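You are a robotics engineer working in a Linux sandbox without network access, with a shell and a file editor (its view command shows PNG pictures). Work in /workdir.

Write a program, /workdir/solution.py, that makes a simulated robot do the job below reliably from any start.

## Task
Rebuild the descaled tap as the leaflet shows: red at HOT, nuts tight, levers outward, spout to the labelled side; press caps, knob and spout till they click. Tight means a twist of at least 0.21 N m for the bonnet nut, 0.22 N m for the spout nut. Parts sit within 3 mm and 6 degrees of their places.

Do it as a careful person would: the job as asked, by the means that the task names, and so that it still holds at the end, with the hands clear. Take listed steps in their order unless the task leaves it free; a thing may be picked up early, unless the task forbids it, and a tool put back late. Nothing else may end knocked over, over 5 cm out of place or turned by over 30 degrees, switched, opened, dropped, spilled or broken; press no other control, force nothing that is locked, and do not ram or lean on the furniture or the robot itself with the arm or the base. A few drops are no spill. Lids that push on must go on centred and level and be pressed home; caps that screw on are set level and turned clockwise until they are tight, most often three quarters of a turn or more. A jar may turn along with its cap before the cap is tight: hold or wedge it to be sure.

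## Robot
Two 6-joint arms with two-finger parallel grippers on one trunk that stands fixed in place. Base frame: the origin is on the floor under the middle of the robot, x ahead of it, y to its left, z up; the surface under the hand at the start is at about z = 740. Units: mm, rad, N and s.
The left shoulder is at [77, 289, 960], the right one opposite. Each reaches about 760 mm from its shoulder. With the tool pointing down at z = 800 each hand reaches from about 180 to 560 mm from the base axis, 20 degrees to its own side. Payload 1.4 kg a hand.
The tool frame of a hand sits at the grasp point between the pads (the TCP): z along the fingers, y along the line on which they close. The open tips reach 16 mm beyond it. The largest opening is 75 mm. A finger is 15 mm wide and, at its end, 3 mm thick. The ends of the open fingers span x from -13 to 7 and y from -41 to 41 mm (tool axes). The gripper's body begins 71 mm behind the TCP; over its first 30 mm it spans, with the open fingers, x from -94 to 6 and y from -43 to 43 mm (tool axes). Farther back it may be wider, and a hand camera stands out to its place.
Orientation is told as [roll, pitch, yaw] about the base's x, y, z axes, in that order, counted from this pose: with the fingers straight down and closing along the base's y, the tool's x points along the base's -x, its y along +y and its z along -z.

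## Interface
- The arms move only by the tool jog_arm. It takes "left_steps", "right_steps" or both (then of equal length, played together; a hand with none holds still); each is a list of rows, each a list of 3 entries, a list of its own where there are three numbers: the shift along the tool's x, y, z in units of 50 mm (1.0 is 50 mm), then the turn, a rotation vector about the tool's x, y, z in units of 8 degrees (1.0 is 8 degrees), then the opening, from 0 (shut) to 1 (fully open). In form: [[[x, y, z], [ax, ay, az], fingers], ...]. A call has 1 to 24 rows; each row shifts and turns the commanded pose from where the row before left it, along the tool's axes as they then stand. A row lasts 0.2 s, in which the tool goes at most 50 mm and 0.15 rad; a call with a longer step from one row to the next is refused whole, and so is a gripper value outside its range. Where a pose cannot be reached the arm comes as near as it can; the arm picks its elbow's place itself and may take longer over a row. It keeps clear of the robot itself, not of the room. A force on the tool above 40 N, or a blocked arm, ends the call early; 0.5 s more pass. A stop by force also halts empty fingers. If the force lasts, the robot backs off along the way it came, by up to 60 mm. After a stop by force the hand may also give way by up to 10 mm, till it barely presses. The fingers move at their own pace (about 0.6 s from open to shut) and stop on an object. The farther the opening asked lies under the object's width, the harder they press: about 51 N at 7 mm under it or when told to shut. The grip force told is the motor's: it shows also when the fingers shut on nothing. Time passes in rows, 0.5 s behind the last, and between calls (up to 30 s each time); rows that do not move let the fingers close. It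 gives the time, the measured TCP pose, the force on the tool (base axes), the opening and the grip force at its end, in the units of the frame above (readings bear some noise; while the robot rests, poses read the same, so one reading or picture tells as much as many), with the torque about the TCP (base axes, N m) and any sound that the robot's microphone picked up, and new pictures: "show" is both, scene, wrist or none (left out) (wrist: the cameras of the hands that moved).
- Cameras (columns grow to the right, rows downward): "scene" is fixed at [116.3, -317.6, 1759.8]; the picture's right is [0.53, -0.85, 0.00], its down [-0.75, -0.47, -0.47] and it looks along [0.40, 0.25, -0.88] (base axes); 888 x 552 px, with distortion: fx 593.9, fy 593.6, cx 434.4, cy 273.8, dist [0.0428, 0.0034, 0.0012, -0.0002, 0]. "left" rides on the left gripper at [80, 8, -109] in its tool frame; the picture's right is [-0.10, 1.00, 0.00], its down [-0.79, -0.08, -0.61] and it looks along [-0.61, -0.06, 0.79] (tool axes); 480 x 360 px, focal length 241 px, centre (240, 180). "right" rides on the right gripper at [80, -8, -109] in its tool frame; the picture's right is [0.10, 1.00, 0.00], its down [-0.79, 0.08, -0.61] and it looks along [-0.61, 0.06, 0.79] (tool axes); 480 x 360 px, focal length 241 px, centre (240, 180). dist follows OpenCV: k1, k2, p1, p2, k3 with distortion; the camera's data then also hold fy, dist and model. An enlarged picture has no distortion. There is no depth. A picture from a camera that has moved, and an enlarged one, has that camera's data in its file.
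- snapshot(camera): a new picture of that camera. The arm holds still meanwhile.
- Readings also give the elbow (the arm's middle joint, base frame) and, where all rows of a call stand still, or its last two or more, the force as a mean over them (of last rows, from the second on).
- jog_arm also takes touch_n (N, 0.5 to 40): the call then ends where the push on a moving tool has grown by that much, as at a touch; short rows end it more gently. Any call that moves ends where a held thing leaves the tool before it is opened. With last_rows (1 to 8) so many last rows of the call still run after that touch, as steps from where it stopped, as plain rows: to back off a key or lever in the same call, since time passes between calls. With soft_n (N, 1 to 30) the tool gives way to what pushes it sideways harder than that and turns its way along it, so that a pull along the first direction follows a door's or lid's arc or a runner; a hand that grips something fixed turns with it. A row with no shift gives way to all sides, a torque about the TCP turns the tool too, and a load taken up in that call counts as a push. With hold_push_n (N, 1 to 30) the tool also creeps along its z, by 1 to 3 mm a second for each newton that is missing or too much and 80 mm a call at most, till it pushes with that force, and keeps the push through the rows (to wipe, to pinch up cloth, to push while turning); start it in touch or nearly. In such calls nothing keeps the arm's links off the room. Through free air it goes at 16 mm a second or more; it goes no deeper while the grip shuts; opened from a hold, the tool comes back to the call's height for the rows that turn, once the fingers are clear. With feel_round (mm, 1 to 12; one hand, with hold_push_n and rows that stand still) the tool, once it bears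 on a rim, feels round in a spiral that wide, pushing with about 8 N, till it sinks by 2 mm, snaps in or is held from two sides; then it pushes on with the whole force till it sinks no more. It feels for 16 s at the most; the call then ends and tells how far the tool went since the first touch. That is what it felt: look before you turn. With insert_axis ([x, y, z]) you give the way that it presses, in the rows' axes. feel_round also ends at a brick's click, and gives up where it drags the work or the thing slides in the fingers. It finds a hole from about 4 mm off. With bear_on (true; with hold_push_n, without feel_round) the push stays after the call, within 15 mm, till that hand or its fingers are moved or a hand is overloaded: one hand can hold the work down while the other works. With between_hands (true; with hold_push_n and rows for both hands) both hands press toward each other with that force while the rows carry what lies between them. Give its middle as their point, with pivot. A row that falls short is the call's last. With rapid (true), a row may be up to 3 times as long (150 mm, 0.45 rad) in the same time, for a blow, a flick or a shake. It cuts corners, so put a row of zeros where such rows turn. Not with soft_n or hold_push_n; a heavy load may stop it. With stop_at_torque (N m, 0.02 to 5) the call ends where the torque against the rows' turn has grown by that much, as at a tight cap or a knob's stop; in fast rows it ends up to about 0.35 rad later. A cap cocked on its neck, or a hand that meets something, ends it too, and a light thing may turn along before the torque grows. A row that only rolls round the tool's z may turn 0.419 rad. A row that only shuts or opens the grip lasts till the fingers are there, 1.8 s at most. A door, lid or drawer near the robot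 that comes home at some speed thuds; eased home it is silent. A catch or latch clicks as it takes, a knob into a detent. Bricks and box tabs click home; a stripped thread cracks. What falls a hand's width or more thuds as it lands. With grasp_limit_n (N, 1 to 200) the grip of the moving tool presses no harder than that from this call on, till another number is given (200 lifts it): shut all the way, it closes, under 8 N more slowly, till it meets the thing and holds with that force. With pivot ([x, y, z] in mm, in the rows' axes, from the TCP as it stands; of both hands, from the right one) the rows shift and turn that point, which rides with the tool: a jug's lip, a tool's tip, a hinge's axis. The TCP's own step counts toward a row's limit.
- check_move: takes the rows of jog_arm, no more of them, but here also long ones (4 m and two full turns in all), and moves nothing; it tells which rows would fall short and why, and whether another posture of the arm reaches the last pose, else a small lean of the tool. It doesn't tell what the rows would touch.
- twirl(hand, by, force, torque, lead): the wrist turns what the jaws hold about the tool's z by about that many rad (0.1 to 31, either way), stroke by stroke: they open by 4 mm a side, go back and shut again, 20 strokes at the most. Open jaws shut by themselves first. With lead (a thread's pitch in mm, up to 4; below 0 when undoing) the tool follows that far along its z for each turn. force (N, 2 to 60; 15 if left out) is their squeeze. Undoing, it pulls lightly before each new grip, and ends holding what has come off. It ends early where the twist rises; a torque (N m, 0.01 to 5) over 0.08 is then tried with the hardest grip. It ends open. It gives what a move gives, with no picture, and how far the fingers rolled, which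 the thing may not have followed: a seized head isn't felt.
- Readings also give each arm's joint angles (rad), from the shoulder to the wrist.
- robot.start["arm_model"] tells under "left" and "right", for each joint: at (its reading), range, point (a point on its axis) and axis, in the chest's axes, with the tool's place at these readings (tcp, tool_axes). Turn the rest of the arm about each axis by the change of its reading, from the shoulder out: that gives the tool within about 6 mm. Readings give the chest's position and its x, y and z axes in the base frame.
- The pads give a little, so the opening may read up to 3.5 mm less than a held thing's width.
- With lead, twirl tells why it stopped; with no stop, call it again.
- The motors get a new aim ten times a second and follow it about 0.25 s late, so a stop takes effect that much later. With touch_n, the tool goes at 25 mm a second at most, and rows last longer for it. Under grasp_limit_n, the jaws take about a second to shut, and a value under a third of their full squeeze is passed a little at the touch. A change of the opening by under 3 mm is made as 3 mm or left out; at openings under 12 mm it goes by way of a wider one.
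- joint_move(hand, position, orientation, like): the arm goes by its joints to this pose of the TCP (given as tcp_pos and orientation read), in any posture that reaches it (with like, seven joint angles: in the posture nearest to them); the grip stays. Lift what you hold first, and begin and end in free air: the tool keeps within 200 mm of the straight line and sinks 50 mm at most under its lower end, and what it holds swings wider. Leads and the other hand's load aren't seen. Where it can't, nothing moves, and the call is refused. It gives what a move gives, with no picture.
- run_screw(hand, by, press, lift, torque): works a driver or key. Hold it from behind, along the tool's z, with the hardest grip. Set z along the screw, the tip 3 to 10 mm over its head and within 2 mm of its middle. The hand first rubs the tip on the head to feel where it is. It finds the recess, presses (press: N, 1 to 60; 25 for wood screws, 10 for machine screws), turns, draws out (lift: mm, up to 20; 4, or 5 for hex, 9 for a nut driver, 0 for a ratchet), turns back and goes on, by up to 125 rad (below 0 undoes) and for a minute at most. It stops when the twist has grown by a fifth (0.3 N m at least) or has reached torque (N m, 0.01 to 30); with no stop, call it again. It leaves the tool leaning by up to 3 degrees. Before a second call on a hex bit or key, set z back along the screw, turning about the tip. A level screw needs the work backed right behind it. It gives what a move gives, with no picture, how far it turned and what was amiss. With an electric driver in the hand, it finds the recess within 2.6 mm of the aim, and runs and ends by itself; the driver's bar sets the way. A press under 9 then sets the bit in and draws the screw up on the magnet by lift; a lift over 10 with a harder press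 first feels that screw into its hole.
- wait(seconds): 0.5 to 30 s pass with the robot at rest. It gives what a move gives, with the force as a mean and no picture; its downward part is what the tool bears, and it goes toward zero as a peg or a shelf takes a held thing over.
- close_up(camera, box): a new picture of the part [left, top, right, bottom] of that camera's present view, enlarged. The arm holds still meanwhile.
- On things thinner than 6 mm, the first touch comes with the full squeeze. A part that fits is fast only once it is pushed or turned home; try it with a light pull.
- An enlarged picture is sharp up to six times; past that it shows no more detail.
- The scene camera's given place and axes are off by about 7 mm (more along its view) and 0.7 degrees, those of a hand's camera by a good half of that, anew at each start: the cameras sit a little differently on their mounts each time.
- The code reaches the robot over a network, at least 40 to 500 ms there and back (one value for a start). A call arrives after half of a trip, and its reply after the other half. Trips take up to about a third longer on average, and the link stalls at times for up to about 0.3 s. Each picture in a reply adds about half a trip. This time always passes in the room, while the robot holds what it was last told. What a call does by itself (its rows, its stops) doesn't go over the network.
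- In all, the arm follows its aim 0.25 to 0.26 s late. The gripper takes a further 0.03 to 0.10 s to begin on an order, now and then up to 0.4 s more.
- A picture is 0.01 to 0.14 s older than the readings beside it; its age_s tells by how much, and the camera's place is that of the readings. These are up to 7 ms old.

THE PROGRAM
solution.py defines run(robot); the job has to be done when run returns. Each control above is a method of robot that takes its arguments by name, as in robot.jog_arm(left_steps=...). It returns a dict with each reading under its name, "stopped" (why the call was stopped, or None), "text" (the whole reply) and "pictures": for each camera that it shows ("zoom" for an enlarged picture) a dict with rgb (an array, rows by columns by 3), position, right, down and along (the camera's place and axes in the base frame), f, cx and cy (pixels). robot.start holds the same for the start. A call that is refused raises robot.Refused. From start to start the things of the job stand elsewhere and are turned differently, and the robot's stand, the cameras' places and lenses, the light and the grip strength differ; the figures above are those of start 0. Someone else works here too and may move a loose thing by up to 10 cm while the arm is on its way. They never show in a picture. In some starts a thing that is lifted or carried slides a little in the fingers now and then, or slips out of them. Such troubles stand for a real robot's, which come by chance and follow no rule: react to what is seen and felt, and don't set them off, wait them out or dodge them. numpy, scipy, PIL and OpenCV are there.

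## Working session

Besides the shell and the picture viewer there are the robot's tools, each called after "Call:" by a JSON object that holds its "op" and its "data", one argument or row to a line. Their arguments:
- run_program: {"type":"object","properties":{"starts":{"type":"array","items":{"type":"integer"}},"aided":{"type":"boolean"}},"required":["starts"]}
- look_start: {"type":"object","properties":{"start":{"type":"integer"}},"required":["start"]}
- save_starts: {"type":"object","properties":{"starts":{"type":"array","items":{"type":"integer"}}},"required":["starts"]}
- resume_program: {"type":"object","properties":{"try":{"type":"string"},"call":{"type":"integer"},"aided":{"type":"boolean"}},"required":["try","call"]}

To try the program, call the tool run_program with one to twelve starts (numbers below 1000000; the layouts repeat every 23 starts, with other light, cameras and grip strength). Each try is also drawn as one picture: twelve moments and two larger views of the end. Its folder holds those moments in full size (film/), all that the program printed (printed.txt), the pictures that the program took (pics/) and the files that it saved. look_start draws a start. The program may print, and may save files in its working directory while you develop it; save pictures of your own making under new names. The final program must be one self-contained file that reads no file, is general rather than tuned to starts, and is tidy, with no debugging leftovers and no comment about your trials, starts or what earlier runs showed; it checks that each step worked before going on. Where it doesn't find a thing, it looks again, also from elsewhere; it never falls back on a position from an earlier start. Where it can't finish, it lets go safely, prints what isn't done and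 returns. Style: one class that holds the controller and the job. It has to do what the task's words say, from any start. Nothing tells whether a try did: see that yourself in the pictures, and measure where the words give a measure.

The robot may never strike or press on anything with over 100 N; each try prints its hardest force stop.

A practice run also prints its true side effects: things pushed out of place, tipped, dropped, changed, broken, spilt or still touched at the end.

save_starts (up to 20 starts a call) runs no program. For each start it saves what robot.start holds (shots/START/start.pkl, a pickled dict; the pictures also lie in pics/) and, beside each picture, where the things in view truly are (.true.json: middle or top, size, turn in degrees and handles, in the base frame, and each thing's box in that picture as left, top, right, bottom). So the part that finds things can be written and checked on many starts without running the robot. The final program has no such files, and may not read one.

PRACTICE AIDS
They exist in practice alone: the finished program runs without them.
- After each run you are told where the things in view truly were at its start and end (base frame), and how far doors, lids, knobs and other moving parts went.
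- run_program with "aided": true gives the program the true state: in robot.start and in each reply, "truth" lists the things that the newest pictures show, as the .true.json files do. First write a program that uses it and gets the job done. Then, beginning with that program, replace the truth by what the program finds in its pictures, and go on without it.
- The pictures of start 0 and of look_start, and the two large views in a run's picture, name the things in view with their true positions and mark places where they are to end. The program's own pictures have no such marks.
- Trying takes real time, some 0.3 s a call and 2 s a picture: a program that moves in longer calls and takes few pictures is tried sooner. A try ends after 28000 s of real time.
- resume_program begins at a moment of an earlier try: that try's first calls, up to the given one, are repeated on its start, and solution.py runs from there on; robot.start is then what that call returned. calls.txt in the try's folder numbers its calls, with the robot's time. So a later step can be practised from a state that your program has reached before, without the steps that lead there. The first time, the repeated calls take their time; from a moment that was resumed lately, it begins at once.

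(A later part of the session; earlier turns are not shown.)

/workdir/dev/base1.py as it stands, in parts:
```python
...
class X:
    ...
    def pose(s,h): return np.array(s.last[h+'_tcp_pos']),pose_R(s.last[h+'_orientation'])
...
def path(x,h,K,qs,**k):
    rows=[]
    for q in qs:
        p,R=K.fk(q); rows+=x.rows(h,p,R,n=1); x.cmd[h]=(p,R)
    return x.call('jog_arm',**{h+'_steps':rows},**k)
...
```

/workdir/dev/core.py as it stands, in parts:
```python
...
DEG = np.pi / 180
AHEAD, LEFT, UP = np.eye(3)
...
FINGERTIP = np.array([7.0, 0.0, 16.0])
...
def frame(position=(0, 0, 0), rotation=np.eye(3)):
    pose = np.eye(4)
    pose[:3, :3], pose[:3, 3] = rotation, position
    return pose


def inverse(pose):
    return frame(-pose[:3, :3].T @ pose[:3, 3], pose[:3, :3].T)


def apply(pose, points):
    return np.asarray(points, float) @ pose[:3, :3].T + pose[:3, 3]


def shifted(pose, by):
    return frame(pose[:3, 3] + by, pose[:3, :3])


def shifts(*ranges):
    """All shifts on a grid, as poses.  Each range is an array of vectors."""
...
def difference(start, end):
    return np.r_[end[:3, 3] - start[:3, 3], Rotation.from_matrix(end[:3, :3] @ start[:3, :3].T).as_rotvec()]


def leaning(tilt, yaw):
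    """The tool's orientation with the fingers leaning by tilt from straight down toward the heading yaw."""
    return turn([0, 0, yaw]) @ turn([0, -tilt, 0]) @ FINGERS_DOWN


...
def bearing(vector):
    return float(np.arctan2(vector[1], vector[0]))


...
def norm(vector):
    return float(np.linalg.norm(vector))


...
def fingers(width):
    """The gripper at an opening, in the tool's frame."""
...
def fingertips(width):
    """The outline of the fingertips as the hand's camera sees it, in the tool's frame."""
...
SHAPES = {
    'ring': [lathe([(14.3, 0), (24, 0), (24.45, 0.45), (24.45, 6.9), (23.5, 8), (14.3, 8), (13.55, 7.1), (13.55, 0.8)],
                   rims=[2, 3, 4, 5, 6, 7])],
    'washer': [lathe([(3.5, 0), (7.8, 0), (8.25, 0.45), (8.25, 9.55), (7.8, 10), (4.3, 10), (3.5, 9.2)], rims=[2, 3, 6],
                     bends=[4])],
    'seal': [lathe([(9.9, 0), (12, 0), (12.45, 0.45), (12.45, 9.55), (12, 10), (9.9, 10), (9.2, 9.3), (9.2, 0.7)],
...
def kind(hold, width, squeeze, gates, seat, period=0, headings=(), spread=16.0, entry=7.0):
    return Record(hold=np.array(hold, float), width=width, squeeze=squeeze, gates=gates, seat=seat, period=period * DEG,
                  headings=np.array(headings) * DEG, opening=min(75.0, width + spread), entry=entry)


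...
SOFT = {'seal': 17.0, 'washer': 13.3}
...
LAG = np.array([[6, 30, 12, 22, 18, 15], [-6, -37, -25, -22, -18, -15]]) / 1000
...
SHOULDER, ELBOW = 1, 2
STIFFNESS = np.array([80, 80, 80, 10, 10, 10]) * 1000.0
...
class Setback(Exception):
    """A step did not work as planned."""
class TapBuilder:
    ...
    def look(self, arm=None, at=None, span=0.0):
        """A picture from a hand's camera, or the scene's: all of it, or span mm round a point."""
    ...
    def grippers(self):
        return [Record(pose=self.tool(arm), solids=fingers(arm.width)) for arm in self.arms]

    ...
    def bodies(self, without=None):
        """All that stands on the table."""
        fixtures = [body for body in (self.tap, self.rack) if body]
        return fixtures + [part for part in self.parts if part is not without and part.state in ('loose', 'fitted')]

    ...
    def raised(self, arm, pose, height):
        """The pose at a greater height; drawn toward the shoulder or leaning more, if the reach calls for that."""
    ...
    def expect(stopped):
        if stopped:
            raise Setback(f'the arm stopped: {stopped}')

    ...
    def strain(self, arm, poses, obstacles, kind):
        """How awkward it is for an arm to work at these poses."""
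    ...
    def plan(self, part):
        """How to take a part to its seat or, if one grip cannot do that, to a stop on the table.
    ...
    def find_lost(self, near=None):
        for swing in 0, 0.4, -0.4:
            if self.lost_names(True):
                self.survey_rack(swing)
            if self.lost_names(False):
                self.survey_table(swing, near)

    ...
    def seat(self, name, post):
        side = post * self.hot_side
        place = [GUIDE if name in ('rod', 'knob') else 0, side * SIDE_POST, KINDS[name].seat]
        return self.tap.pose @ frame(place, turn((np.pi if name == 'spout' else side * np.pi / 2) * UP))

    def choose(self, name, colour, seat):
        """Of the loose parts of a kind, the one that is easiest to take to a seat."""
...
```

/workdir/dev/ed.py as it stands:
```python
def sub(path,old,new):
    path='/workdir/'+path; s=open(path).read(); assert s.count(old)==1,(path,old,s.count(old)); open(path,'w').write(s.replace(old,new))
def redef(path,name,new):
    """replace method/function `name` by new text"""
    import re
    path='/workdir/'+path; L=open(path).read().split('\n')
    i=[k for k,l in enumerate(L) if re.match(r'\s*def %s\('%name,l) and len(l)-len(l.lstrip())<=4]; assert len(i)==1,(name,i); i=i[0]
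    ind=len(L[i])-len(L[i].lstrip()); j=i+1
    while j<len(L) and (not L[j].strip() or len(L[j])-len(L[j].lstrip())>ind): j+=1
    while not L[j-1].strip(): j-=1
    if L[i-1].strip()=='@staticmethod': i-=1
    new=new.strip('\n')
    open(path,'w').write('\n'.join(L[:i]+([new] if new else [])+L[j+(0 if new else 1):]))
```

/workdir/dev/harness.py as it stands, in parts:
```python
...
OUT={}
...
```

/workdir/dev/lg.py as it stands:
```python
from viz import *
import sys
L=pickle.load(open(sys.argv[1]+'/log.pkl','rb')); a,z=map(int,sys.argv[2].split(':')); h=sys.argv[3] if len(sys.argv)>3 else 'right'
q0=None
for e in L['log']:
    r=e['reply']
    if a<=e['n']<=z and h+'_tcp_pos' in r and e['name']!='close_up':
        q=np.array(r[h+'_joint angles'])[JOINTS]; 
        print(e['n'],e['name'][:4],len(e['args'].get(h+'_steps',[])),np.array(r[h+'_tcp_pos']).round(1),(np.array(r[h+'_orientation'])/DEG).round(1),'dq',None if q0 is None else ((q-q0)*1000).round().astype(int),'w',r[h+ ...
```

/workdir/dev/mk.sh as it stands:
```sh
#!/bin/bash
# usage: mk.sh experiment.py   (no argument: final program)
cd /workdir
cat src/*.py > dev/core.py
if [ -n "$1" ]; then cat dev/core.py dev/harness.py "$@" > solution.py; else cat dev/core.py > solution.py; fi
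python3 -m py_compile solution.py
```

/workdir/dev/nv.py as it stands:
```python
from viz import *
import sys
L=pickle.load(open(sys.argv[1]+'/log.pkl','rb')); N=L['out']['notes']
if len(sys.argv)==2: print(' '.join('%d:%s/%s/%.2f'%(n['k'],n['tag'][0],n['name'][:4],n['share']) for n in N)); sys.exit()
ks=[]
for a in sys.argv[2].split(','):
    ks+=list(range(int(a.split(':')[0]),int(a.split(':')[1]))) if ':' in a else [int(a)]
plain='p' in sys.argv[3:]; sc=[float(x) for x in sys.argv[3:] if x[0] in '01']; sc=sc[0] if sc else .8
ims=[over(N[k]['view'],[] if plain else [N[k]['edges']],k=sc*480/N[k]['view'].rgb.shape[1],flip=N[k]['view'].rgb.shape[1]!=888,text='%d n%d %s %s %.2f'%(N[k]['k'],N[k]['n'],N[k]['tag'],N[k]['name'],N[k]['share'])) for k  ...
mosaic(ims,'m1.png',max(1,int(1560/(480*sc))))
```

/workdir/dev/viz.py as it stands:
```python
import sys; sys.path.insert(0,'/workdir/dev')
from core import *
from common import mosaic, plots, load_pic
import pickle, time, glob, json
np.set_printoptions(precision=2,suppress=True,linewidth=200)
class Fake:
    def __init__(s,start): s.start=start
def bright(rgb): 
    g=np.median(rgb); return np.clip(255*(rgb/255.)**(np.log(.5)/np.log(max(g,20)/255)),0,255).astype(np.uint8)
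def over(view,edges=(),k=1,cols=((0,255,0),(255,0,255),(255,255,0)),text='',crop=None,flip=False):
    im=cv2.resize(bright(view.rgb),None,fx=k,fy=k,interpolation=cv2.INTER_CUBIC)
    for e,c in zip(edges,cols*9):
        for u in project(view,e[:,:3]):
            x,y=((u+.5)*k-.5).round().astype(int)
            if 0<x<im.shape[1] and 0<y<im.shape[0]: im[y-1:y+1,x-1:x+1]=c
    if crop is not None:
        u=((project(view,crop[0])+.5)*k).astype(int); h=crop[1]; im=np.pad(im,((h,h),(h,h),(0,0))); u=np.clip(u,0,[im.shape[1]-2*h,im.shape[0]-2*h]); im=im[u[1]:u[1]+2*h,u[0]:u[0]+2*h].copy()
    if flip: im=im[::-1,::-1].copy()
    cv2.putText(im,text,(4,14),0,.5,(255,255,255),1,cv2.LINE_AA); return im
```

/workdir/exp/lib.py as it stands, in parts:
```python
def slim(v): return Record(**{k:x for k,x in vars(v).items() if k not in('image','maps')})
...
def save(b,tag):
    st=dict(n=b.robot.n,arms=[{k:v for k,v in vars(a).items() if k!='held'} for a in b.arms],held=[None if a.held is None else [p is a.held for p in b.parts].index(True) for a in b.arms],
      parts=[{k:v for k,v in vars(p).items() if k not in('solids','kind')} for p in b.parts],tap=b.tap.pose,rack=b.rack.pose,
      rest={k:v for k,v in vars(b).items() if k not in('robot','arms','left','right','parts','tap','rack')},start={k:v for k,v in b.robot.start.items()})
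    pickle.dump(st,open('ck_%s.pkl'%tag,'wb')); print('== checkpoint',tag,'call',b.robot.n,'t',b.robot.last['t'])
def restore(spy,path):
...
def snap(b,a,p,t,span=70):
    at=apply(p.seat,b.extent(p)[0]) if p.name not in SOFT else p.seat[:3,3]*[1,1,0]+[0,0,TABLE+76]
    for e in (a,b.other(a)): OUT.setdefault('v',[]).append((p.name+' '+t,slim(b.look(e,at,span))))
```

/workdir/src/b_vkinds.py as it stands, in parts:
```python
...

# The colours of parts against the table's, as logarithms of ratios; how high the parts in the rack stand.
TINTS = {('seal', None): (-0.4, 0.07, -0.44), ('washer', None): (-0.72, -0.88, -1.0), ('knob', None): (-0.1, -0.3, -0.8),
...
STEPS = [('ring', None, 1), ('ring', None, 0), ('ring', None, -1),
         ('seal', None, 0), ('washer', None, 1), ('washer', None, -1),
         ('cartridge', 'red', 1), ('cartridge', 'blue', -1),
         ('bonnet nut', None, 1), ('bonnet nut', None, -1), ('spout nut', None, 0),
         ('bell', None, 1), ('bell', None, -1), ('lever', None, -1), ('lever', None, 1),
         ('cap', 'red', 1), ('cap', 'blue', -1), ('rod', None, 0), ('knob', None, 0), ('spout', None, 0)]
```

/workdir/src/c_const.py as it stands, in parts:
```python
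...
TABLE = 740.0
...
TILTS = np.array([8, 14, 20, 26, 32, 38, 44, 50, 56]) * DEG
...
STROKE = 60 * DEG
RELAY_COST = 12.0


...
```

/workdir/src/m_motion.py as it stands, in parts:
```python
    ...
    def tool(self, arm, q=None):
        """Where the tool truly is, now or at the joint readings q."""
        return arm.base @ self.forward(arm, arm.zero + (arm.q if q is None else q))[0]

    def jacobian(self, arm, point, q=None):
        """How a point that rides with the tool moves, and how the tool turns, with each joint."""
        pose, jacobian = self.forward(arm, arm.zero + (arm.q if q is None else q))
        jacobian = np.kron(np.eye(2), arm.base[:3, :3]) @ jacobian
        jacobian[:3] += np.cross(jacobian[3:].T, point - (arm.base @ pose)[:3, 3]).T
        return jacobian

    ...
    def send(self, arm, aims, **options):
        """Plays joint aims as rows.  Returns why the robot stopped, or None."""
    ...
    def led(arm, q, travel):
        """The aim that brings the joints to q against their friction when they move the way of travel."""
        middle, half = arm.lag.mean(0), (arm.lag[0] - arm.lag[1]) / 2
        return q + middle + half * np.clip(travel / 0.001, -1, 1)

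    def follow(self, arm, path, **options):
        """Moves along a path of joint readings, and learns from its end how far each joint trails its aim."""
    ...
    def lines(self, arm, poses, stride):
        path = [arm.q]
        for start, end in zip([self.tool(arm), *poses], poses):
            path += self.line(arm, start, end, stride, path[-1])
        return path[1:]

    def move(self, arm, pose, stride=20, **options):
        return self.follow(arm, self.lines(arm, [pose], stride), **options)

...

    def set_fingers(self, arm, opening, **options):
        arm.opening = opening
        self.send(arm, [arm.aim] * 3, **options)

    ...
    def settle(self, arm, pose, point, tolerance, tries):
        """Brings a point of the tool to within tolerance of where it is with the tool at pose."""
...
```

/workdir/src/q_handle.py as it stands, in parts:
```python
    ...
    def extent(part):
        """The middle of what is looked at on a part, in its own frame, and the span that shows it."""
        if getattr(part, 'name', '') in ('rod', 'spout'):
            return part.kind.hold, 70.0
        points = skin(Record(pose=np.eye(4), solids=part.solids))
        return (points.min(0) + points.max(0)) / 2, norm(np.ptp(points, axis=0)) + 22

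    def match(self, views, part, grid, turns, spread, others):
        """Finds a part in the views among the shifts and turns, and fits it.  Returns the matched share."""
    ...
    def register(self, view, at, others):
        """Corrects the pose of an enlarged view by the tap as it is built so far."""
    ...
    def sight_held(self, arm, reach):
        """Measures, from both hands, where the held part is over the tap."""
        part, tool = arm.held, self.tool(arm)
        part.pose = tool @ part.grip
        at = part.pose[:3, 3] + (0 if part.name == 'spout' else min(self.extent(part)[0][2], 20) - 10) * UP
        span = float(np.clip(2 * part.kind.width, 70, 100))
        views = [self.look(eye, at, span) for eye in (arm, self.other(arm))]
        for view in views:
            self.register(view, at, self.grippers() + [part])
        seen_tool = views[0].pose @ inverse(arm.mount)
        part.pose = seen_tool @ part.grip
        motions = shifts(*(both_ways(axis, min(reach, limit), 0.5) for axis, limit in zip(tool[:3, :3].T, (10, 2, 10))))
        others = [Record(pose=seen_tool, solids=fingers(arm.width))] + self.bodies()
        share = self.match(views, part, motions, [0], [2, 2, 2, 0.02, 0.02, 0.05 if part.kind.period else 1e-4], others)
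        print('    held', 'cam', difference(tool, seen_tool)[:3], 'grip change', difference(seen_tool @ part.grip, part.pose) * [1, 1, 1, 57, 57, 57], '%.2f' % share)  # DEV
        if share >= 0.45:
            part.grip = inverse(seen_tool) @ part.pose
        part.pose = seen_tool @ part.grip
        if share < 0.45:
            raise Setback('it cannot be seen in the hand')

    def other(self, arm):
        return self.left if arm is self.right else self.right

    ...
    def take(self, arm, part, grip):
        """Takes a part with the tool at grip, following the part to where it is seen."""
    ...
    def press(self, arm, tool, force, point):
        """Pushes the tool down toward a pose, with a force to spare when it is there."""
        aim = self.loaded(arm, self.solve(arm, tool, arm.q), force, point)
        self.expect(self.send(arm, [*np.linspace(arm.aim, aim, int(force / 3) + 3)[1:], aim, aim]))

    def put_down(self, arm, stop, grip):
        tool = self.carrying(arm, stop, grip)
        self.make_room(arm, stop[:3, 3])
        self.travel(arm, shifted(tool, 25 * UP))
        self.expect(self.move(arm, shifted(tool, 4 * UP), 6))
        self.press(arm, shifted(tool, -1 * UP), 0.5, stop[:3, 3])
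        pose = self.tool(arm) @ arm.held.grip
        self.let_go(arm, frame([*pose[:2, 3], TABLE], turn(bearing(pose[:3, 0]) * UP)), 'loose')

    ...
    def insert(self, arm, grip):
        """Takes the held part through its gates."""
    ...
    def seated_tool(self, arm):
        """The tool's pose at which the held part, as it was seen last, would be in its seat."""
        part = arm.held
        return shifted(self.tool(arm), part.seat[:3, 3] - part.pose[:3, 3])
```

View /workdir/m1.png

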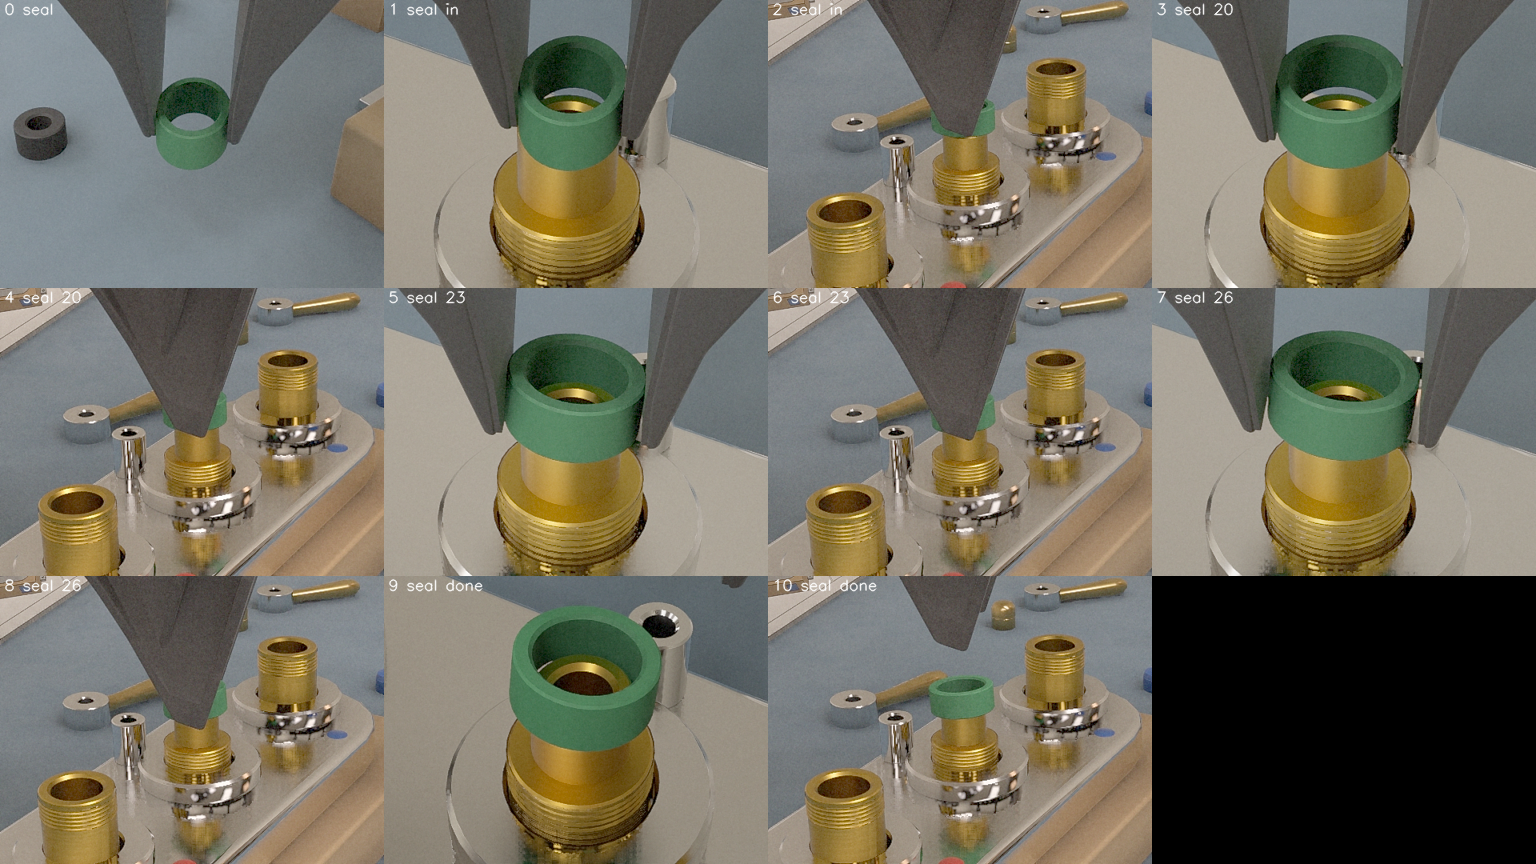

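```bash
cd /workdir && python3 - <<'E'
import sys; sys.path.insert(0,'/workdir/dev')
from ed import *
redef('src/q_handle.py','let_go','''
    def let_go(self, arm, pose):
        """Leaves the held part at a pose.  Rubber is let spring back between the fingers."""
        part = arm.held
        if part.name in SOFT:
            for opening in np.arange(arm.opening + 3.1, part.kind.width + 4, 3.1):
                self.set_fingers(arm, opening)
        else:
            self.ease(arm)
        self.set_fingers(arm, part.kind.opening)
        part.pose, part.state, part.solids, arm.held = pose, 'loose', SHAPES[part.name], None
        self.expect(self.move(arm, shifted(self.tool(arm), 30 * UP), 7))
''')
sub('src/q_handle.py',"* UP)), 'loose')","* UP)))")
sub('src/m_motion.py','''    def set_fingers(''','''    def ease(self, arm):
        """Takes the load off an arm, a little at a time, without moving it."""
        aim = self.led(arm, arm.q, np.zeros(6))
        self.send(arm, np.linspace(arm.aim, aim, int(np.abs(aim - arm.aim).max() / 0.04) + 2)[1:])

    def set_fingers(''')
open('src/q_handle.py','a').write('''
    def sight_placed(self, arm, part, reach):
        """Measures, from both hands, a part that is on its post.  Returns how high it stands over its seat."""
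        middle, span = self.extent(part)
        at = apply(part.pose, middle)
        views = [self.look(eye, at, max(span + reach, 70)) for eye in (arm, self.other(arm))]
        for view in views:
            self.register(view, at, self.grippers() + [part])
        self.seen_tool = views[0].pose @ inverse(arm.mount)
        others = [Record(pose=self.seen_tool, solids=fingers(arm.width))] + self.bodies(part)
        height = part.pose[2, 3] - part.seat[2, 3]
        part.pose = part.seat
        grid = shifts(np.outer(np.arange(max(-2, height - reach), height + reach, 0.5), UP))
        share = self.match(views, part, grid, [0], [1, 1, 2, 0.04, 0.04, 0.05 if part.kind.period else 1e-4], others)
        print('    placed', difference(part.seat, part.pose) * [1, 1, 1, 57, 57, 57], '%.2f' % share)  # DEV
        if share < 0.6:
            raise Setback('it is not on its post')
        return part.pose[2, 3] - part.seat[2, 3]

    def push_home(self, arm, part, opening, top):
        """Presses a part that is on its post down into its seat with the fingertips."""
        arm.opening = opening
        touching = frame(part.pose[:3, 3] + top * UP, self.tool(arm)[:3, :3]) @ frame(-FINGERTIP)
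        self.expect(self.move(arm, shifted(touching, 6 * UP), 5))
        for _ in range(5):
            height = self.sight_placed(arm, part, 3)
            dip = self.jacobian(arm, part.pose[:3, 3])[:3, SHOULDER]
            step = apply(part.pose, top * UP) - apply(self.seen_tool, FINGERTIP)
            seated = shifted(self.tool(arm), step - height * UP)
            step -= step[2] * dip / dip[2]
            print('    aim', step)  # DEV
            if norm(step) < 0.8:
                break
            self.settle(arm, shifted(self.tool(arm), 0.85 * step), FINGERTIP, (0.4, 0.4, 2.0), 5)
        self.dip(arm, self.tool(arm)[2, 3] - seated[2, 3] - height + 1)
        for force in 4, 8, 13, 19, 25, 31:
            self.press(arm, seated, force, part.seat[:3, 3])
            print('    pressed', force, difference(seated, self.tool(arm)) * [1, 1, 1, 57, 57, 57], arm.force)  # DEV
            if self.sight_placed(arm, part, 16) < 1:
                break
        self.ease(arm)
        self.expect(self.move(arm, shifted(self.tool(arm), 30 * UP), 7))
''')
E
cat > exp/m.py <<'E'
def main(spy):
    b=restore(spy,'/workdir/runs/025_start4/ck_3.pkl'); a=b.right
    p=[p for p in b.parts if p.name=='seal'][0]; p.state='loose'
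    b.sight_placed(a,p,20); b.push_home(a,p,19.5,10); snap(b,a,p,'done',50); p.state='fitted'; p.pose=p.seat; save(b,'3')
E
dev/mk.sh exp/lib.py exp/e4.py exp/m.py
```

```text
(no output)
```

Call:
{"op": "resume_program", "data": {
  "try": "025_start4",
  "call": 275
}}

```text
start 4: the program ran to its end; ended at 611 s after 15 calls; force stops 0; side effects: tap seal is still touched; picture: runs/026_start4/film.png
truly, at the start (base frame, mm): trim ring middle [406.0, -224.0, 744.0], turned -99.0 degrees; trim ring middle [378.0, -322.0, 744.0], turned -89.0 degrees; trim ring middle [421.0, -468.0, 744.0], turned -68.0 degrees; seat washer middle [407.0, 106.0, 745.0], turned -110.0 degrees; red cartridge middle [585.0, 220.0, 791.0], turned -90.0 degrees; valve bell middle [456.0, -318.0, 761.0], turned -94.0 degrees; tap lever middle [654.0, -234.0, 746.0], turned -107.0 degrees; seat washer middle [395.0, 159.0, 745.0], turned -57.0 degrees; blue cartridge middle [585.0, 275.0, 791.0], turned -90.0 degrees; valve bell middle [466.0, -394.0, 761.0], turned -99.0 degrees; tap lever middle [647.0, -447.0, 746.0], turned -127.0 degrees; spout seal middle [421.0, 46.0, 745.0], turned -59.0 degrees; lift rod middle [585.0, 165.0, 785.0], turned -90.0 degrees; bonnet nut middle [490.0, 169.0, 747.0], turned -106.0 degrees; red index cap middle [553.0, -404.0, 746.0], turned -92.0 degrees; bonnet nut middle [437.0, 271.0, 747.0], turned -120.0 degrees
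truly, at the end (base frame, mm): trim ring middle [519.0, -101.0, 794.0], turned -101.0 degrees; trim ring middle [519.0, -24.0, 794.0], turned -54.0 degrees; trim ring middle [520.0, -176.0, 794.0], turned -29.0 degrees; seat washer middle [407.0, 106.0, 745.0], turned -110.0 degrees; red cartridge middle [585.0, 220.0, 791.0], turned -90.0 degrees; valve bell middle [456.0, -318.0, 761.0], turned -94.0 degrees; tap lever middle [654.0, -234.0, 746.0], turned -107.0 degrees; seat washer middle [395.0, 159.0, 745.0], turned -57.0 degrees; blue cartridge middle [585.0, 275.0, 791.0], turned -90.0 degrees; valve bell middle [466.0, -394.0, 761.0], turned -99.0 degrees; tap lever middle [647.0, -447.0, 746.0], turned -127.0 degrees; spout seal middle [519.0, -101.0, 819.0], turned -85.0 degrees; lift rod middle [585.0, 165.0, 785.0], turned -90.0 degrees; bonnet nut middle [490.0, 169.0, 747.0], turned -106.0 degrees; red index cap middle [553.0, -404.0, 746.0], turned -92.0 degrees; blue index cap middle [533.0, -327.0, 746.0], turned -83.0 degrees
    placed [ 0.2   0.22 12.22  2.78  4.62 -0.  ] 0.99
    placed [ 0.26  0.26 12.41  2.49  4.98  0.  ] 0.95
    aim [2.87 0.99 0.  ]
    placed [ 0.09  0.22 11.91  0.56  2.28 -0.  ] 0.98
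    aim [0.6  0.15 0.  ]
      dip lead 27 left 3.2 [-3.  -0.9  1.6]
      dip lead 31 left 1.9 [-2.1 -1.4  0.3]
    pressed 4 [-3.97 -1.84  4.18 -0.23  0.95 -0.11] [ 2.   2.  13.3]
    placed [ 0.54  0.12 -2.25 -1.14 -2.42 -0.  ] 0.56
Traceback (most recent call last):
  File "solution.py", line 1476, in run
    try: main(spy)
         ~~~~^^^^^
  File "solution.py", line 1535, in main
    b.sight_placed(a,p,20); b.push_home(a,p,19.5,10); snap(b,a,p,'done',50); p.state='fitted'; p.pose=p.seat; save(b,'3')
                            ~~~~~~~~~~~^^^^^^^^^^^^^
  File "solution.py", line 1429, in push_home
    if self.sight_placed(arm, part, 16) < 1:
       ~~~~~~~~~~~~~~~~~^^^^^^^^^^^^^^^
  File "solution.py", line 1407, in sight_placed
    raise Setback('it is not on its post')
<run_path>.Setback: it is not on its post
calls 290 sim t 610.1 real 13 cpu 3
```

```bash
cd /workdir && python3 dev/nv.py runs/026_start4; python3 dev/lg.py runs/026_start4 275:301; python3 dev/nv.py runs/026_start4 6,7,10,11,14,15 1.05
```

```text
0:r/ring/0.75 1:r/ring/0.89 2:m/seal/0.99 3:m/seal/0.99 4:r/ring/0.82 5:r/ring/0.95 6:m/seal/0.95 7:m/seal/0.95 8:r/ring/0.82 9:r/ring/0.94 10:m/seal/0.98 11:m/seal/0.98 12:r/ring/0.82 13:r/ring/0.93 14:m/seal/0.56 15:m/seal/0.56
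278 jog_ 5 [520.  -91.5 855.1] [ -1.2 -22.2  24.6] dq None w 19.6 0.1 F [-1  0  2] Tz 0.01
281 jog_ 5 [522.5 -90.2 856.7] [ -1.3 -22.9  24.8] dq [  0  -2  -2 -10   2  -1] w 19.6 0.1 F [-1 -1 -1] Tz 0.01
282 jog_ 5 [522.  -91.2 852.7] [ -1.5 -22.4  25.1] dq [ 0  9  0  0  0 -7] w 19.6 0.1 F [2 0 0] Tz 0.01
283 jog_ 5 [522.4 -90.9 853.9] [ -1.3 -22.6  24.5] dq [ 0 -3  0  0  0  8] w 19.6 0.1 F [3 1 0] Tz 0.0
286 jog_ 6 [521.6 -90.9 852. ] [ -1.2 -22.4  24.5] dq [ 0  1  3 -2 -2  0] w 19.6 0.0 F [-3 -1  2] Tz 0.02
287 jog_ 2 [521.4 -90.5 851.8] [ -1.2 -22.4  24.5] dq [0 2 0 0 0 2] w 19.6 0.1 F [-2 -1  0] Tz -0.02
288 jog_ 5 [518.6 -92.7 844.6] [ -1.1 -21.6  24.4] dq [-2  5 16 -9 -1  0] w 19.6 0.4 F [ 2  2 13] Tz 0.0
```

View /workdir/m1.png

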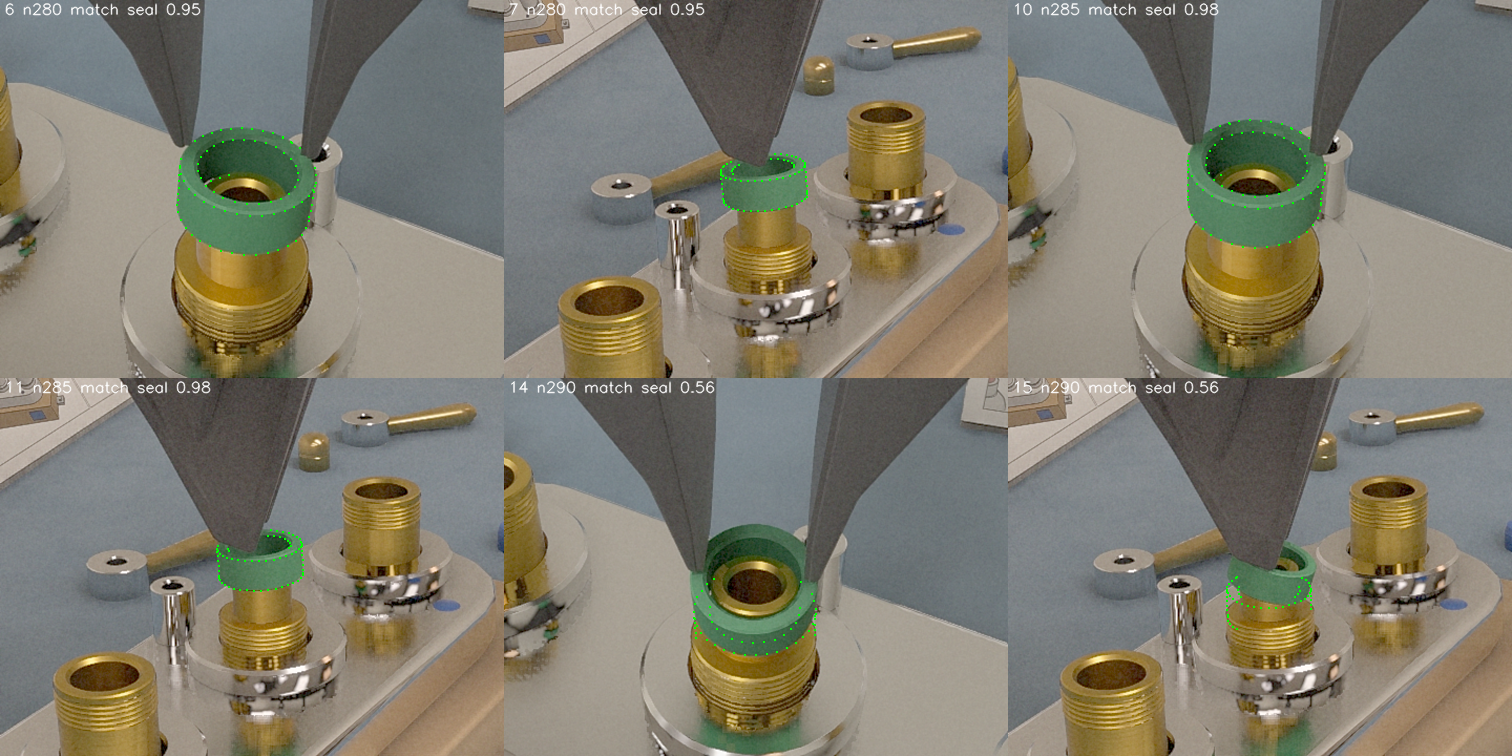

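```bash
cd /workdir && cat > exp/m.py <<'E'
def main(spy):
    b=restore(spy,'/workdir/runs/025_start4/ck_3.pkl'); arm=b.right
    part=[p for p in b.parts if p.name=='seal'][0]; part.state='loose'; self=b; top=10
    b.sight_placed(arm,part,20)
    arm.opening=19.5
    yaw=bearing(part.seat[:3,3]-arm.points[0])
    touching = frame(part.pose[:3, 3] + top * UP, leaning(14*DEG,yaw)) @ frame(-FINGERTIP)
    b.move(arm,shifted(touching,25*UP),5); b.move(arm, shifted(touching, 9 * UP), 5); print(arm.q)
    for _ in range(5):
        height = self.sight_placed(arm, part, 3)
        dip = self.jacobian(arm, part.pose[:3, 3])[:3, SHOULDER]
        step = apply(part.pose, top * UP) - apply(self.seen_tool, FINGERTIP); down=-step[2]
        step -= step[2] * dip / dip[2]
        print('    aim', step,down,dip/dip[2])
        if norm(step) < 0.8: break
        self.settle(arm, shifted(self.tool(arm), 0.85 * step), FINGERTIP, (0.4, 0.4, 2.0), 5)
    self.dip(arm,down-1); save(b,'touch')
    rest=arm.q+arm.lag.mean(0); t0=b.tool(arm); q0=arm.q
    bend=-self.jacobian(arm,apply(t0,FINGERTIP))[2]/STIFFNESS; print('bend',bend*1000)
    for F in (1,2.5,4,6,8,10,12,15,18,22):
        aim=rest+F*bend; aim[SHOULDER]=arm.q[SHOULDER]+LAG[0,SHOULDER]+F*bend[SHOULDER]
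        b.send(arm,[*np.linspace(arm.aim,aim,4)[1:],aim])
        print('F',F,'dq',(arm.q-q0)*1000,'read',apply(b.tool(arm),FINGERTIP)-apply(t0,FINGERTIP),arm.force)
        try: h=b.sight_placed(arm,part,5)
        except Setback: h=9
        print('      tip',apply(b.seen_tool,FINGERTIP)-part.seat[:3,3]); 
        if h<.7: break
    b.ease(arm); b.move(arm,shifted(b.tool(arm),30*UP),7); b.sight_placed(arm,part,5)
E
dev/mk.sh exp/lib.py exp/e4.py exp/m.py
```

```text
(no output)
```

Call:
{"op": "resume_program", "data": {
  "try": "025_start4",
  "call": 275
}}

```text
start 4: the program ran to its end; ended at 638 s after 43 calls; force stops 0; side effects: none; picture: runs/027_start4/film.png
truly, at the start (base frame, mm): trim ring middle [406.0, -224.0, 744.0], turned -99.0 degrees; trim ring middle [378.0, -322.0, 744.0], turned -89.0 degrees; trim ring middle [421.0, -468.0, 744.0], turned -68.0 degrees; seat washer middle [407.0, 106.0, 745.0], turned -110.0 degrees; red cartridge middle [585.0, 220.0, 791.0], turned -90.0 degrees; valve bell middle [456.0, -318.0, 761.0], turned -94.0 degrees; tap lever middle [654.0, -234.0, 746.0], turned -107.0 degrees; seat washer middle [395.0, 159.0, 745.0], turned -57.0 degrees; blue cartridge middle [585.0, 275.0, 791.0], turned -90.0 degrees; valve bell middle [466.0, -394.0, 761.0], turned -99.0 degrees; tap lever middle [647.0, -447.0, 746.0], turned -127.0 degrees; spout seal middle [421.0, 46.0, 745.0], turned -59.0 degrees; lift rod middle [585.0, 165.0, 785.0], turned -90.0 degrees; bonnet nut middle [490.0, 169.0, 747.0], turned -106.0 degrees; red index cap middle [553.0, -404.0, 746.0], turned -92.0 degrees; bonnet nut middle [437.0, 271.0, 747.0], turned -120.0 degrees
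truly, at the end (base frame, mm): trim ring middle [519.0, -101.0, 794.0], turned -101.0 degrees; trim ring middle [519.0, -24.0, 794.0], turned -54.0 degrees; trim ring middle [520.0, -176.0, 794.0], turned -29.0 degrees; seat washer middle [407.0, 106.0, 745.0], turned -110.0 degrees; red cartridge middle [585.0, 220.0, 791.0], turned -90.0 degrees; valve bell middle [456.0, -318.0, 761.0], turned -94.0 degrees; tap lever middle [654.0, -234.0, 746.0], turned -107.0 degrees; seat washer middle [395.0, 159.0, 745.0], turned -57.0 degrees; blue cartridge middle [585.0, 275.0, 791.0], turned -90.0 degrees; valve bell middle [466.0, -394.0, 761.0], turned -99.0 degrees; tap lever middle [647.0, -447.0, 746.0], turned -127.0 degrees; spout seal middle [520.0, -100.0, 811.0], turned -86.0 degrees; lift rod middle [585.0, 165.0, 785.0], turned -90.0 degrees; bonnet nut middle [490.0, 169.0, 747.0], turned -106.0 degrees; red index cap middle [553.0, -404.0, 746.0], turned -92.0 degrees; blue index cap middle [533.0, -327.0, 746.0], turned -83.0 degrees
    placed [ 0.3   0.36 12.36  2.63  4.8   0.  ] 0.97
[0.43 0.9  1.01 0.93 1.59 0.  ]
    placed [ 0.24  0.34 12.38  2.48  4.69  0.  ] 0.96
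    aim [3.57 1.29 0.  ] 6.378530766669769 [0.27 0.13 1.  ]
    placed [ 0.27  0.35 12.35  2.53  4.72  0.  ] 0.96
    aim [0.56 0.52 0.  ] 6.407598277911347 [0.27 0.13 1.  ]
      dip lead 27 left 5.1 [-3.3 -0.7  0.1]
      dip lead 32 left -2.1 [-2.3 -1.8  0.7]
== checkpoint touch call 287 t 608.5
bend [ 0.02  5.88  3.27  1.13  0.01 -0.  ]
F 1 dq [-0.04  2.05 -1.72  0.55  0.02 -0.03] read [ 0.09  0.02 -0.52] [-0.3 -0.6  1.4]
    placed [ 0.3   0.34 12.49  2.57  4.81  0.01] 0.96
      tip [ 0.91 -0.28 22.84]
F 2.5 dq [ 0.03  3.27 -0.48 -0.05 -0.31  0.  ] read [-0.28 -0.05 -1.41] [-1.4 -0.8  2. ]
    placed [ 0.33  0.32 12.37  2.18  4.42  0.  ] 0.96
      tip [ 0.86 -0.24 22.38]
F 4 dq [ 0.85  8.18 -0.24  0.37 -0.08  0.63] read [-1.19 -0.05 -3.79] [-2.2 -1.5  3.4]
    placed [ 0.52  0.25 10.92  0.57 -1.11 -0.  ] 0.96
      tip [ 0.22 -0.47 20.19]
F 6 dq [ 0.73 10.15 -0.55 -0.2  -0.38  0.58] read [-1.21 -0.07 -4.63] [-1.2 -0.3  6.3]
    placed [ 0.56  0.23 10.89  0.49 -1.5   0.  ] 0.97
      tip [ 0.18 -0.5  20.09]
F 8 dq [ 1.78 17.99  0.22  0.36 -0.1   1.21] read [-2.72 -0.23 -8.5 ] [0.5 0.2 8.1]
    placed [ 0.51  0.28  7.54  3.82 -8.22  0.08] 0.94
      tip [-1.17 -1.06 16.52]
F 10 dq [ 0.48 19.62  1.65 -0.18 -1.64  0.82] read [-3.03 -0.79 -9.63] [-3.9 -1.9 10.7]
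    placed [ 0.54  0.28  7.28  4.01 -7.95  0.04] 0.90
      tip [-1.23 -1.15 16.31]
F 12 dq [ 1.58 24.86 -3.84  2.41 -1.41  1.14] read [ -3.04  -0.24 -10.69] [-4.3 -1.3 12.4]
    placed [-0.    0.11  5.71  0.76 -0.99  0.  ] 0.65
      tip [-1.14 -1.06 15.6 ]
F 15 dq [ 0.7  32.24 -7.17  2.39 -1.67  0.55] read [ -2.91  -0.64 -13.3 ] [-3.3 -1.6 15.3]
    placed [ 0.36  0.28  4.24  2.63 -5.39  0.02] 0.81
      tip [-0.75 -0.83 13.86]
F 18 dq [-0.29 43.83 -6.98 -8.67 -3.42  1.19] read [ -1.81  -0.3  -18.72] [ 0.1  0.7 18.9]
    placed [ 0.51  0.27  0.02 -0.21  0.03 -0.  ] 0.93
      tip [ 0.29 -0.37  8.91]
    placed [ 0.45  0.26 -0.17  0.39 -0.39  0.  ] 0.97
calls 318 sim t 637.3 real 47 cpu 7
```

```bash
cd /workdir && python3 - <<'E'
import sys; sys.path.insert(0,'/workdir/dev')
from ed import *
open('src/m_motion.py','a').write('''
    def bear_down(self, arm, point, done):
        """Pushes down at a point, harder and harder, till done() holds.  The shoulder alone moves; the other joints only
        take up their share of the load.  Returns whether it came to hold."""
        rest, bend = arm.q + arm.lag.mean(0), -self.jacobian(arm, point)[2] / STIFFNESS
        for force in PUSHES:
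            aim = rest + force * bend
            aim[SHOULDER] += arm.q[SHOULDER] + LAG[0, SHOULDER] - rest[SHOULDER]
            self.expect(self.send(arm, [*np.linspace(arm.aim, aim, 5)[1:], aim]))
            print('    bear', force, arm.force)  # DEV
            if done():
                return True
        return False
''')
sub('src/c_const.py',"RELAY_COST = 12.0","RELAY_COST = 12.0\nPUSHES = 2, 5, 8, 11, 15, 19, 23, 27, 31, 34")
sub('src/q_handle.py','''        self.seen_tool = views[0].pose @ inverse(arm.mount)
        others = [Record(pose=self.seen_tool, solids=fingers(arm.width))] + self.bodies(part)
''','''        arm.seen = views[0].pose @ inverse(arm.mount)
        others = [Record(pose=arm.seen, solids=fingers(arm.width))] + self.bodies(part)
''')
sub('src/q_handle.py','''        height = part.pose[2, 3] - part.seat[2, 3]
        part.pose = part.seat
        grid = shifts(np.outer(np.arange(max(-2, height - reach), height + reach, 0.5), UP))
''','''        height = self.height(part)
        part.pose = shifted(part.seat, height * UP)
        grid = shifts(np.outer(np.arange(max(-2 - height, -reach), reach, 0.5), UP))
''')
sub('src/q_handle.py','''        return part.pose[2, 3] - part.seat[2, 3]
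''','''        return self.height(part)

    @staticmethod
    def height(part):
        return part.pose[2, 3] - part.seat[2, 3]
''')
sub('src/q_handle.py','''            raise Setback('it cannot be seen in the hand')
''','''            raise Setback('it cannot be seen in the hand')
        return self.height(part)
''')
sub('src/q_handle.py','''"""Measures, from both hands, where the held part is over the tap."""''','''"""Measures, from both hands, where the held part is over the tap.  Returns how high it is over its seat."""''')
redef('src/q_handle.py','push_home','''
    def push_home(self, arm, part):
        """Presses a part that stands on its post down into its seat with the fingertips."""
        arm.opening, top = PUSHED[part.name]
        point = apply(part.pose, top * UP)
        turned = (leaning(tilt, bearing(point - arm.points[0])) for tilt in TILTS)
        poses = (frame(point + 8 * UP, rotation) @ frame(-FINGERTIP) for rotation in turned)
        over = next(pose for pose in poses if self.strain(arm, [pose, shifted(pose, -25 * UP)], np.zeros((1, 3)), part.kind) < 1)
        self.expect(self.follow(arm, self.lines(arm, [shifted(over, 20 * UP), over], 5)))
        for _ in range(5):
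            self.sight_placed(arm, part, 3)
            dip = self.jacobian(arm, point)[:3, SHOULDER]
            step = apply(part.pose, top * UP) - apply(arm.seen, FINGERTIP)
            aside = step - (step[2] - self.height(part) / 4) * dip / dip[2] - self.height(part) / 4 * UP
            print('    aim', aside, step[2])  # DEV
            if norm(aside) < 0.8:
                break
            self.settle(arm, shifted(self.tool(arm), 0.85 * aside), FINGERTIP, (0.4, 0.4, 2.0), 5)
        self.dip(arm, -step[2] - 0.5)
        self.bear_down(arm, point, lambda: self.is_home(part, self.sight_placed(arm, part, 12)))
        self.ease(arm)
        self.expect(self.move(arm, shifted(self.tool(arm), 30 * UP), 7))

    def is_home(self, part, height):
        return 'click' in self.heard if part.name in CLICKING else height < 0.8
''')
open('src/b_vkinds.py','a').write('')
sub('src/b_vkinds.py',"# The colours of parts","""# Parts that sit tight: the opening with which the fingertips push them home, and the height at which they bear on them.
PUSHED = {'seal': (19.5, 10), 'washer': (0, 10), 'cartridge': (0, 54), 'cap': (0, 12), 'knob': (0, 17.8)}
CLICKING = 'cap', 'knob', 'spout'

# The colours of parts""")
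E
cat > exp/e4.py <<'E'
def bring(b,name,colour,post):
    for k in range(6):
        p=b.choose(name,colour,b.seat(name,post)); a,g1,g2,stop=b.plan(p); print('##',p.name,post,a.name,'relay' if stop is not None else '','tilt',round(np.arccos(-g1[2,2])/DEG))
        try: b.take(a,p,g1)
        except Setback as e:
            print(e)
            if p.state!='lost': raise
            b.find_lost(p.pose[:3,3]); continue
        OUT.setdefault('v',[]).append((p.name,slim(b.look(a,apply(b.tool(a),FINGERTIP),70))))
        if stop is None: return a,p,g2
        b.put_down(a,stop,g2)
def fit_simple(b,step):
    a,p,g2=bring(b,*step)
    b.insert(a,g2); snap(b,a,p,'in'); b.heard=''; save(b,'in%d'%STEPS.index(step))
    finish(b,a,p)
def finish(b,a,p):
    if p.name not in SOFT:
        if p.name not in PUSHED: b.move(a,shifted(b.seated_tool(a),1*UP),4)
        b.bear_down(a,p.pose[:3,3],lambda: b.is_home(p,b.sight_held(a,7)))
    b.let_go(a,p.pose)
    if p.name=='washer':
        b.move(a,b.raised(a,b.tool(a),TABLE+200),15)
        for y in (1,-1): OUT['v'].append(('bore',slim(b.look(a,apply(b.tap.pose,[0,76*y,75]),45))))
    else:
        if not b.is_home(p,b.sight_placed(a,p,16)-.4) and p.name in PUSHED: b.push_home(a,p); b.sight_placed(a,p,5)
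        snap(b,a,p,'done')
    p.state='fitted'; p.pose=p.seat
E
cat > exp/m.py <<'E'
def main(spy):
    b=restore(spy,'/workdir/runs/025_start4/ck_in.pkl'); a=b.right; finish(b,a,a.held); save(b,'3')
    for i in range(4,8):
        fit_simple(b,STEPS[i]); save(b,str(i))
E
dev/mk.sh exp/lib.py exp/e4.py exp/m.py
```

```text
(no output)
```

Call:
{"op": "resume_program", "data": {
  "try": "025_start4",
  "call": 257
}}

```text
start 4: the program ran to its end; ended at 610 s after 23 calls; force stops 0; side effects: tap seal is still touched; picture: runs/028_start4/film.png
truly, at the start (base frame, mm): trim ring middle [406.0, -224.0, 744.0], turned -99.0 degrees; trim ring middle [378.0, -322.0, 744.0], turned -89.0 degrees; trim ring middle [421.0, -468.0, 744.0], turned -68.0 degrees; seat washer middle [407.0, 106.0, 745.0], turned -110.0 degrees; red cartridge middle [585.0, 220.0, 791.0], turned -90.0 degrees; valve bell middle [456.0, -318.0, 761.0], turned -94.0 degrees; tap lever middle [654.0, -234.0, 746.0], turned -107.0 degrees; seat washer middle [395.0, 159.0, 745.0], turned -57.0 degrees; blue cartridge middle [585.0, 275.0, 791.0], turned -90.0 degrees; valve bell middle [466.0, -394.0, 761.0], turned -99.0 degrees; tap lever middle [647.0, -447.0, 746.0], turned -127.0 degrees; spout seal middle [421.0, 46.0, 745.0], turned -59.0 degrees; lift rod middle [585.0, 165.0, 785.0], turned -90.0 degrees; bonnet nut middle [490.0, 169.0, 747.0], turned -106.0 degrees; red index cap middle [553.0, -404.0, 746.0], turned -92.0 degrees; bonnet nut middle [437.0, 271.0, 747.0], turned -120.0 degrees
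truly, at the end (base frame, mm): trim ring middle [519.0, -101.0, 794.0], turned -101.0 degrees; trim ring middle [519.0, -24.0, 794.0], turned -54.0 degrees; trim ring middle [520.0, -176.0, 794.0], turned -29.0 degrees; seat washer middle [407.0, 106.0, 745.0], turned -110.0 degrees; red cartridge middle [585.0, 220.0, 791.0], turned -90.0 degrees; valve bell middle [456.0, -318.0, 761.0], turned -94.0 degrees; tap lever middle [654.0, -234.0, 746.0], turned -107.0 degrees; seat washer middle [395.0, 159.0, 745.0], turned -57.0 degrees; blue cartridge middle [585.0, 275.0, 791.0], turned -90.0 degrees; valve bell middle [466.0, -394.0, 761.0], turned -99.0 degrees; tap lever middle [647.0, -447.0, 746.0], turned -127.0 degrees; spout seal middle [521.0, -101.0, 822.0], turned -83.0 degrees; lift rod middle [585.0, 165.0, 785.0], turned -90.0 degrees; bonnet nut middle [490.0, 169.0, 747.0], turned -106.0 degrees; red index cap middle [553.0, -404.0, 746.0], turned -92.0 degrees; blue index cap middle [533.0, -327.0, 746.0], turned -83.0 degrees
    placed [ 0.3   0.2  11.87  8.22  6.51 -0.01] 1.00
    placed [ 0.51  0.2  11.87  8.19  6.77 -0.03] 0.96
    aim [ 1.62 -0.02  0.  ] -9.639104803644955
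    placed [ 0.25 -0.09 11.67  8.25  6.08  0.01] 0.98
    aim [0.89 0.91 0.  ] -9.545542857620148
    placed [ 0.26  0.16 11.79  8.33  6.47 -0.02] 0.98
    aim [-0.44 -0.08  0.  ] -8.987006085873873
      dip lead 27 left -0.5 [-6.  -2.8 -0.3]
    bear 2 [-5.2 -1.5  1.7]
    placed [ 0.08  0.22 -0.82  1.56  1.83  0.01] 0.55
Traceback (most recent call last):
  File "solution.py", line 1500, in run
    try: main(spy)
         ~~~~^^^^^
  File "solution.py", line 1559, in main
    b=restore(spy,'/workdir/runs/025_start4/ck_in.pkl'); a=b.right; finish(b,a,a.held); save(b,'3')
                                                                    ~~~~~~^^^^^^^^^^^^
  File "solution.py", line 1555, in finish
    if not b.is_home(p,b.sight_placed(a,p,16)-.4) and p.name in PUSHED: b.push_home(a,p); b.sight_placed(a,p,5)
                                                                        ~~~~~~~~~~~^^^^^
  File "solution.py", line 1451, in push_home
    self.bear_down(arm, point, lambda: self.is_home(part, self.sight_placed(arm, part, 12)))
    ~~~~~~~~~~~~~~^^^^^^^^^^^^^^^^^^^^^^^^^^^^^^^^^^^^^^^^^^^^^^^^^^^^^^^^^^^^^^^^^^^^^^^^^^
  File "solution.py", line 794, in bear_down
    if done():
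       ~~~~^^
  File "solution.py", line 1451, in <lambda>
    self.bear_down(arm, point, lambda: self.is_home(part, self.sight_placed(arm, part, 12)))
                                                          ~~~~~~~~~~~~~~~~~^^^^^^^^^^^^^^^
  File "solution.py", line 1426, in sight_placed
    raise Setback('it is not on its post')
<run_path>.Setback: it is not on its post
calls 280 sim t 608.8 real 23 cpu 4
```

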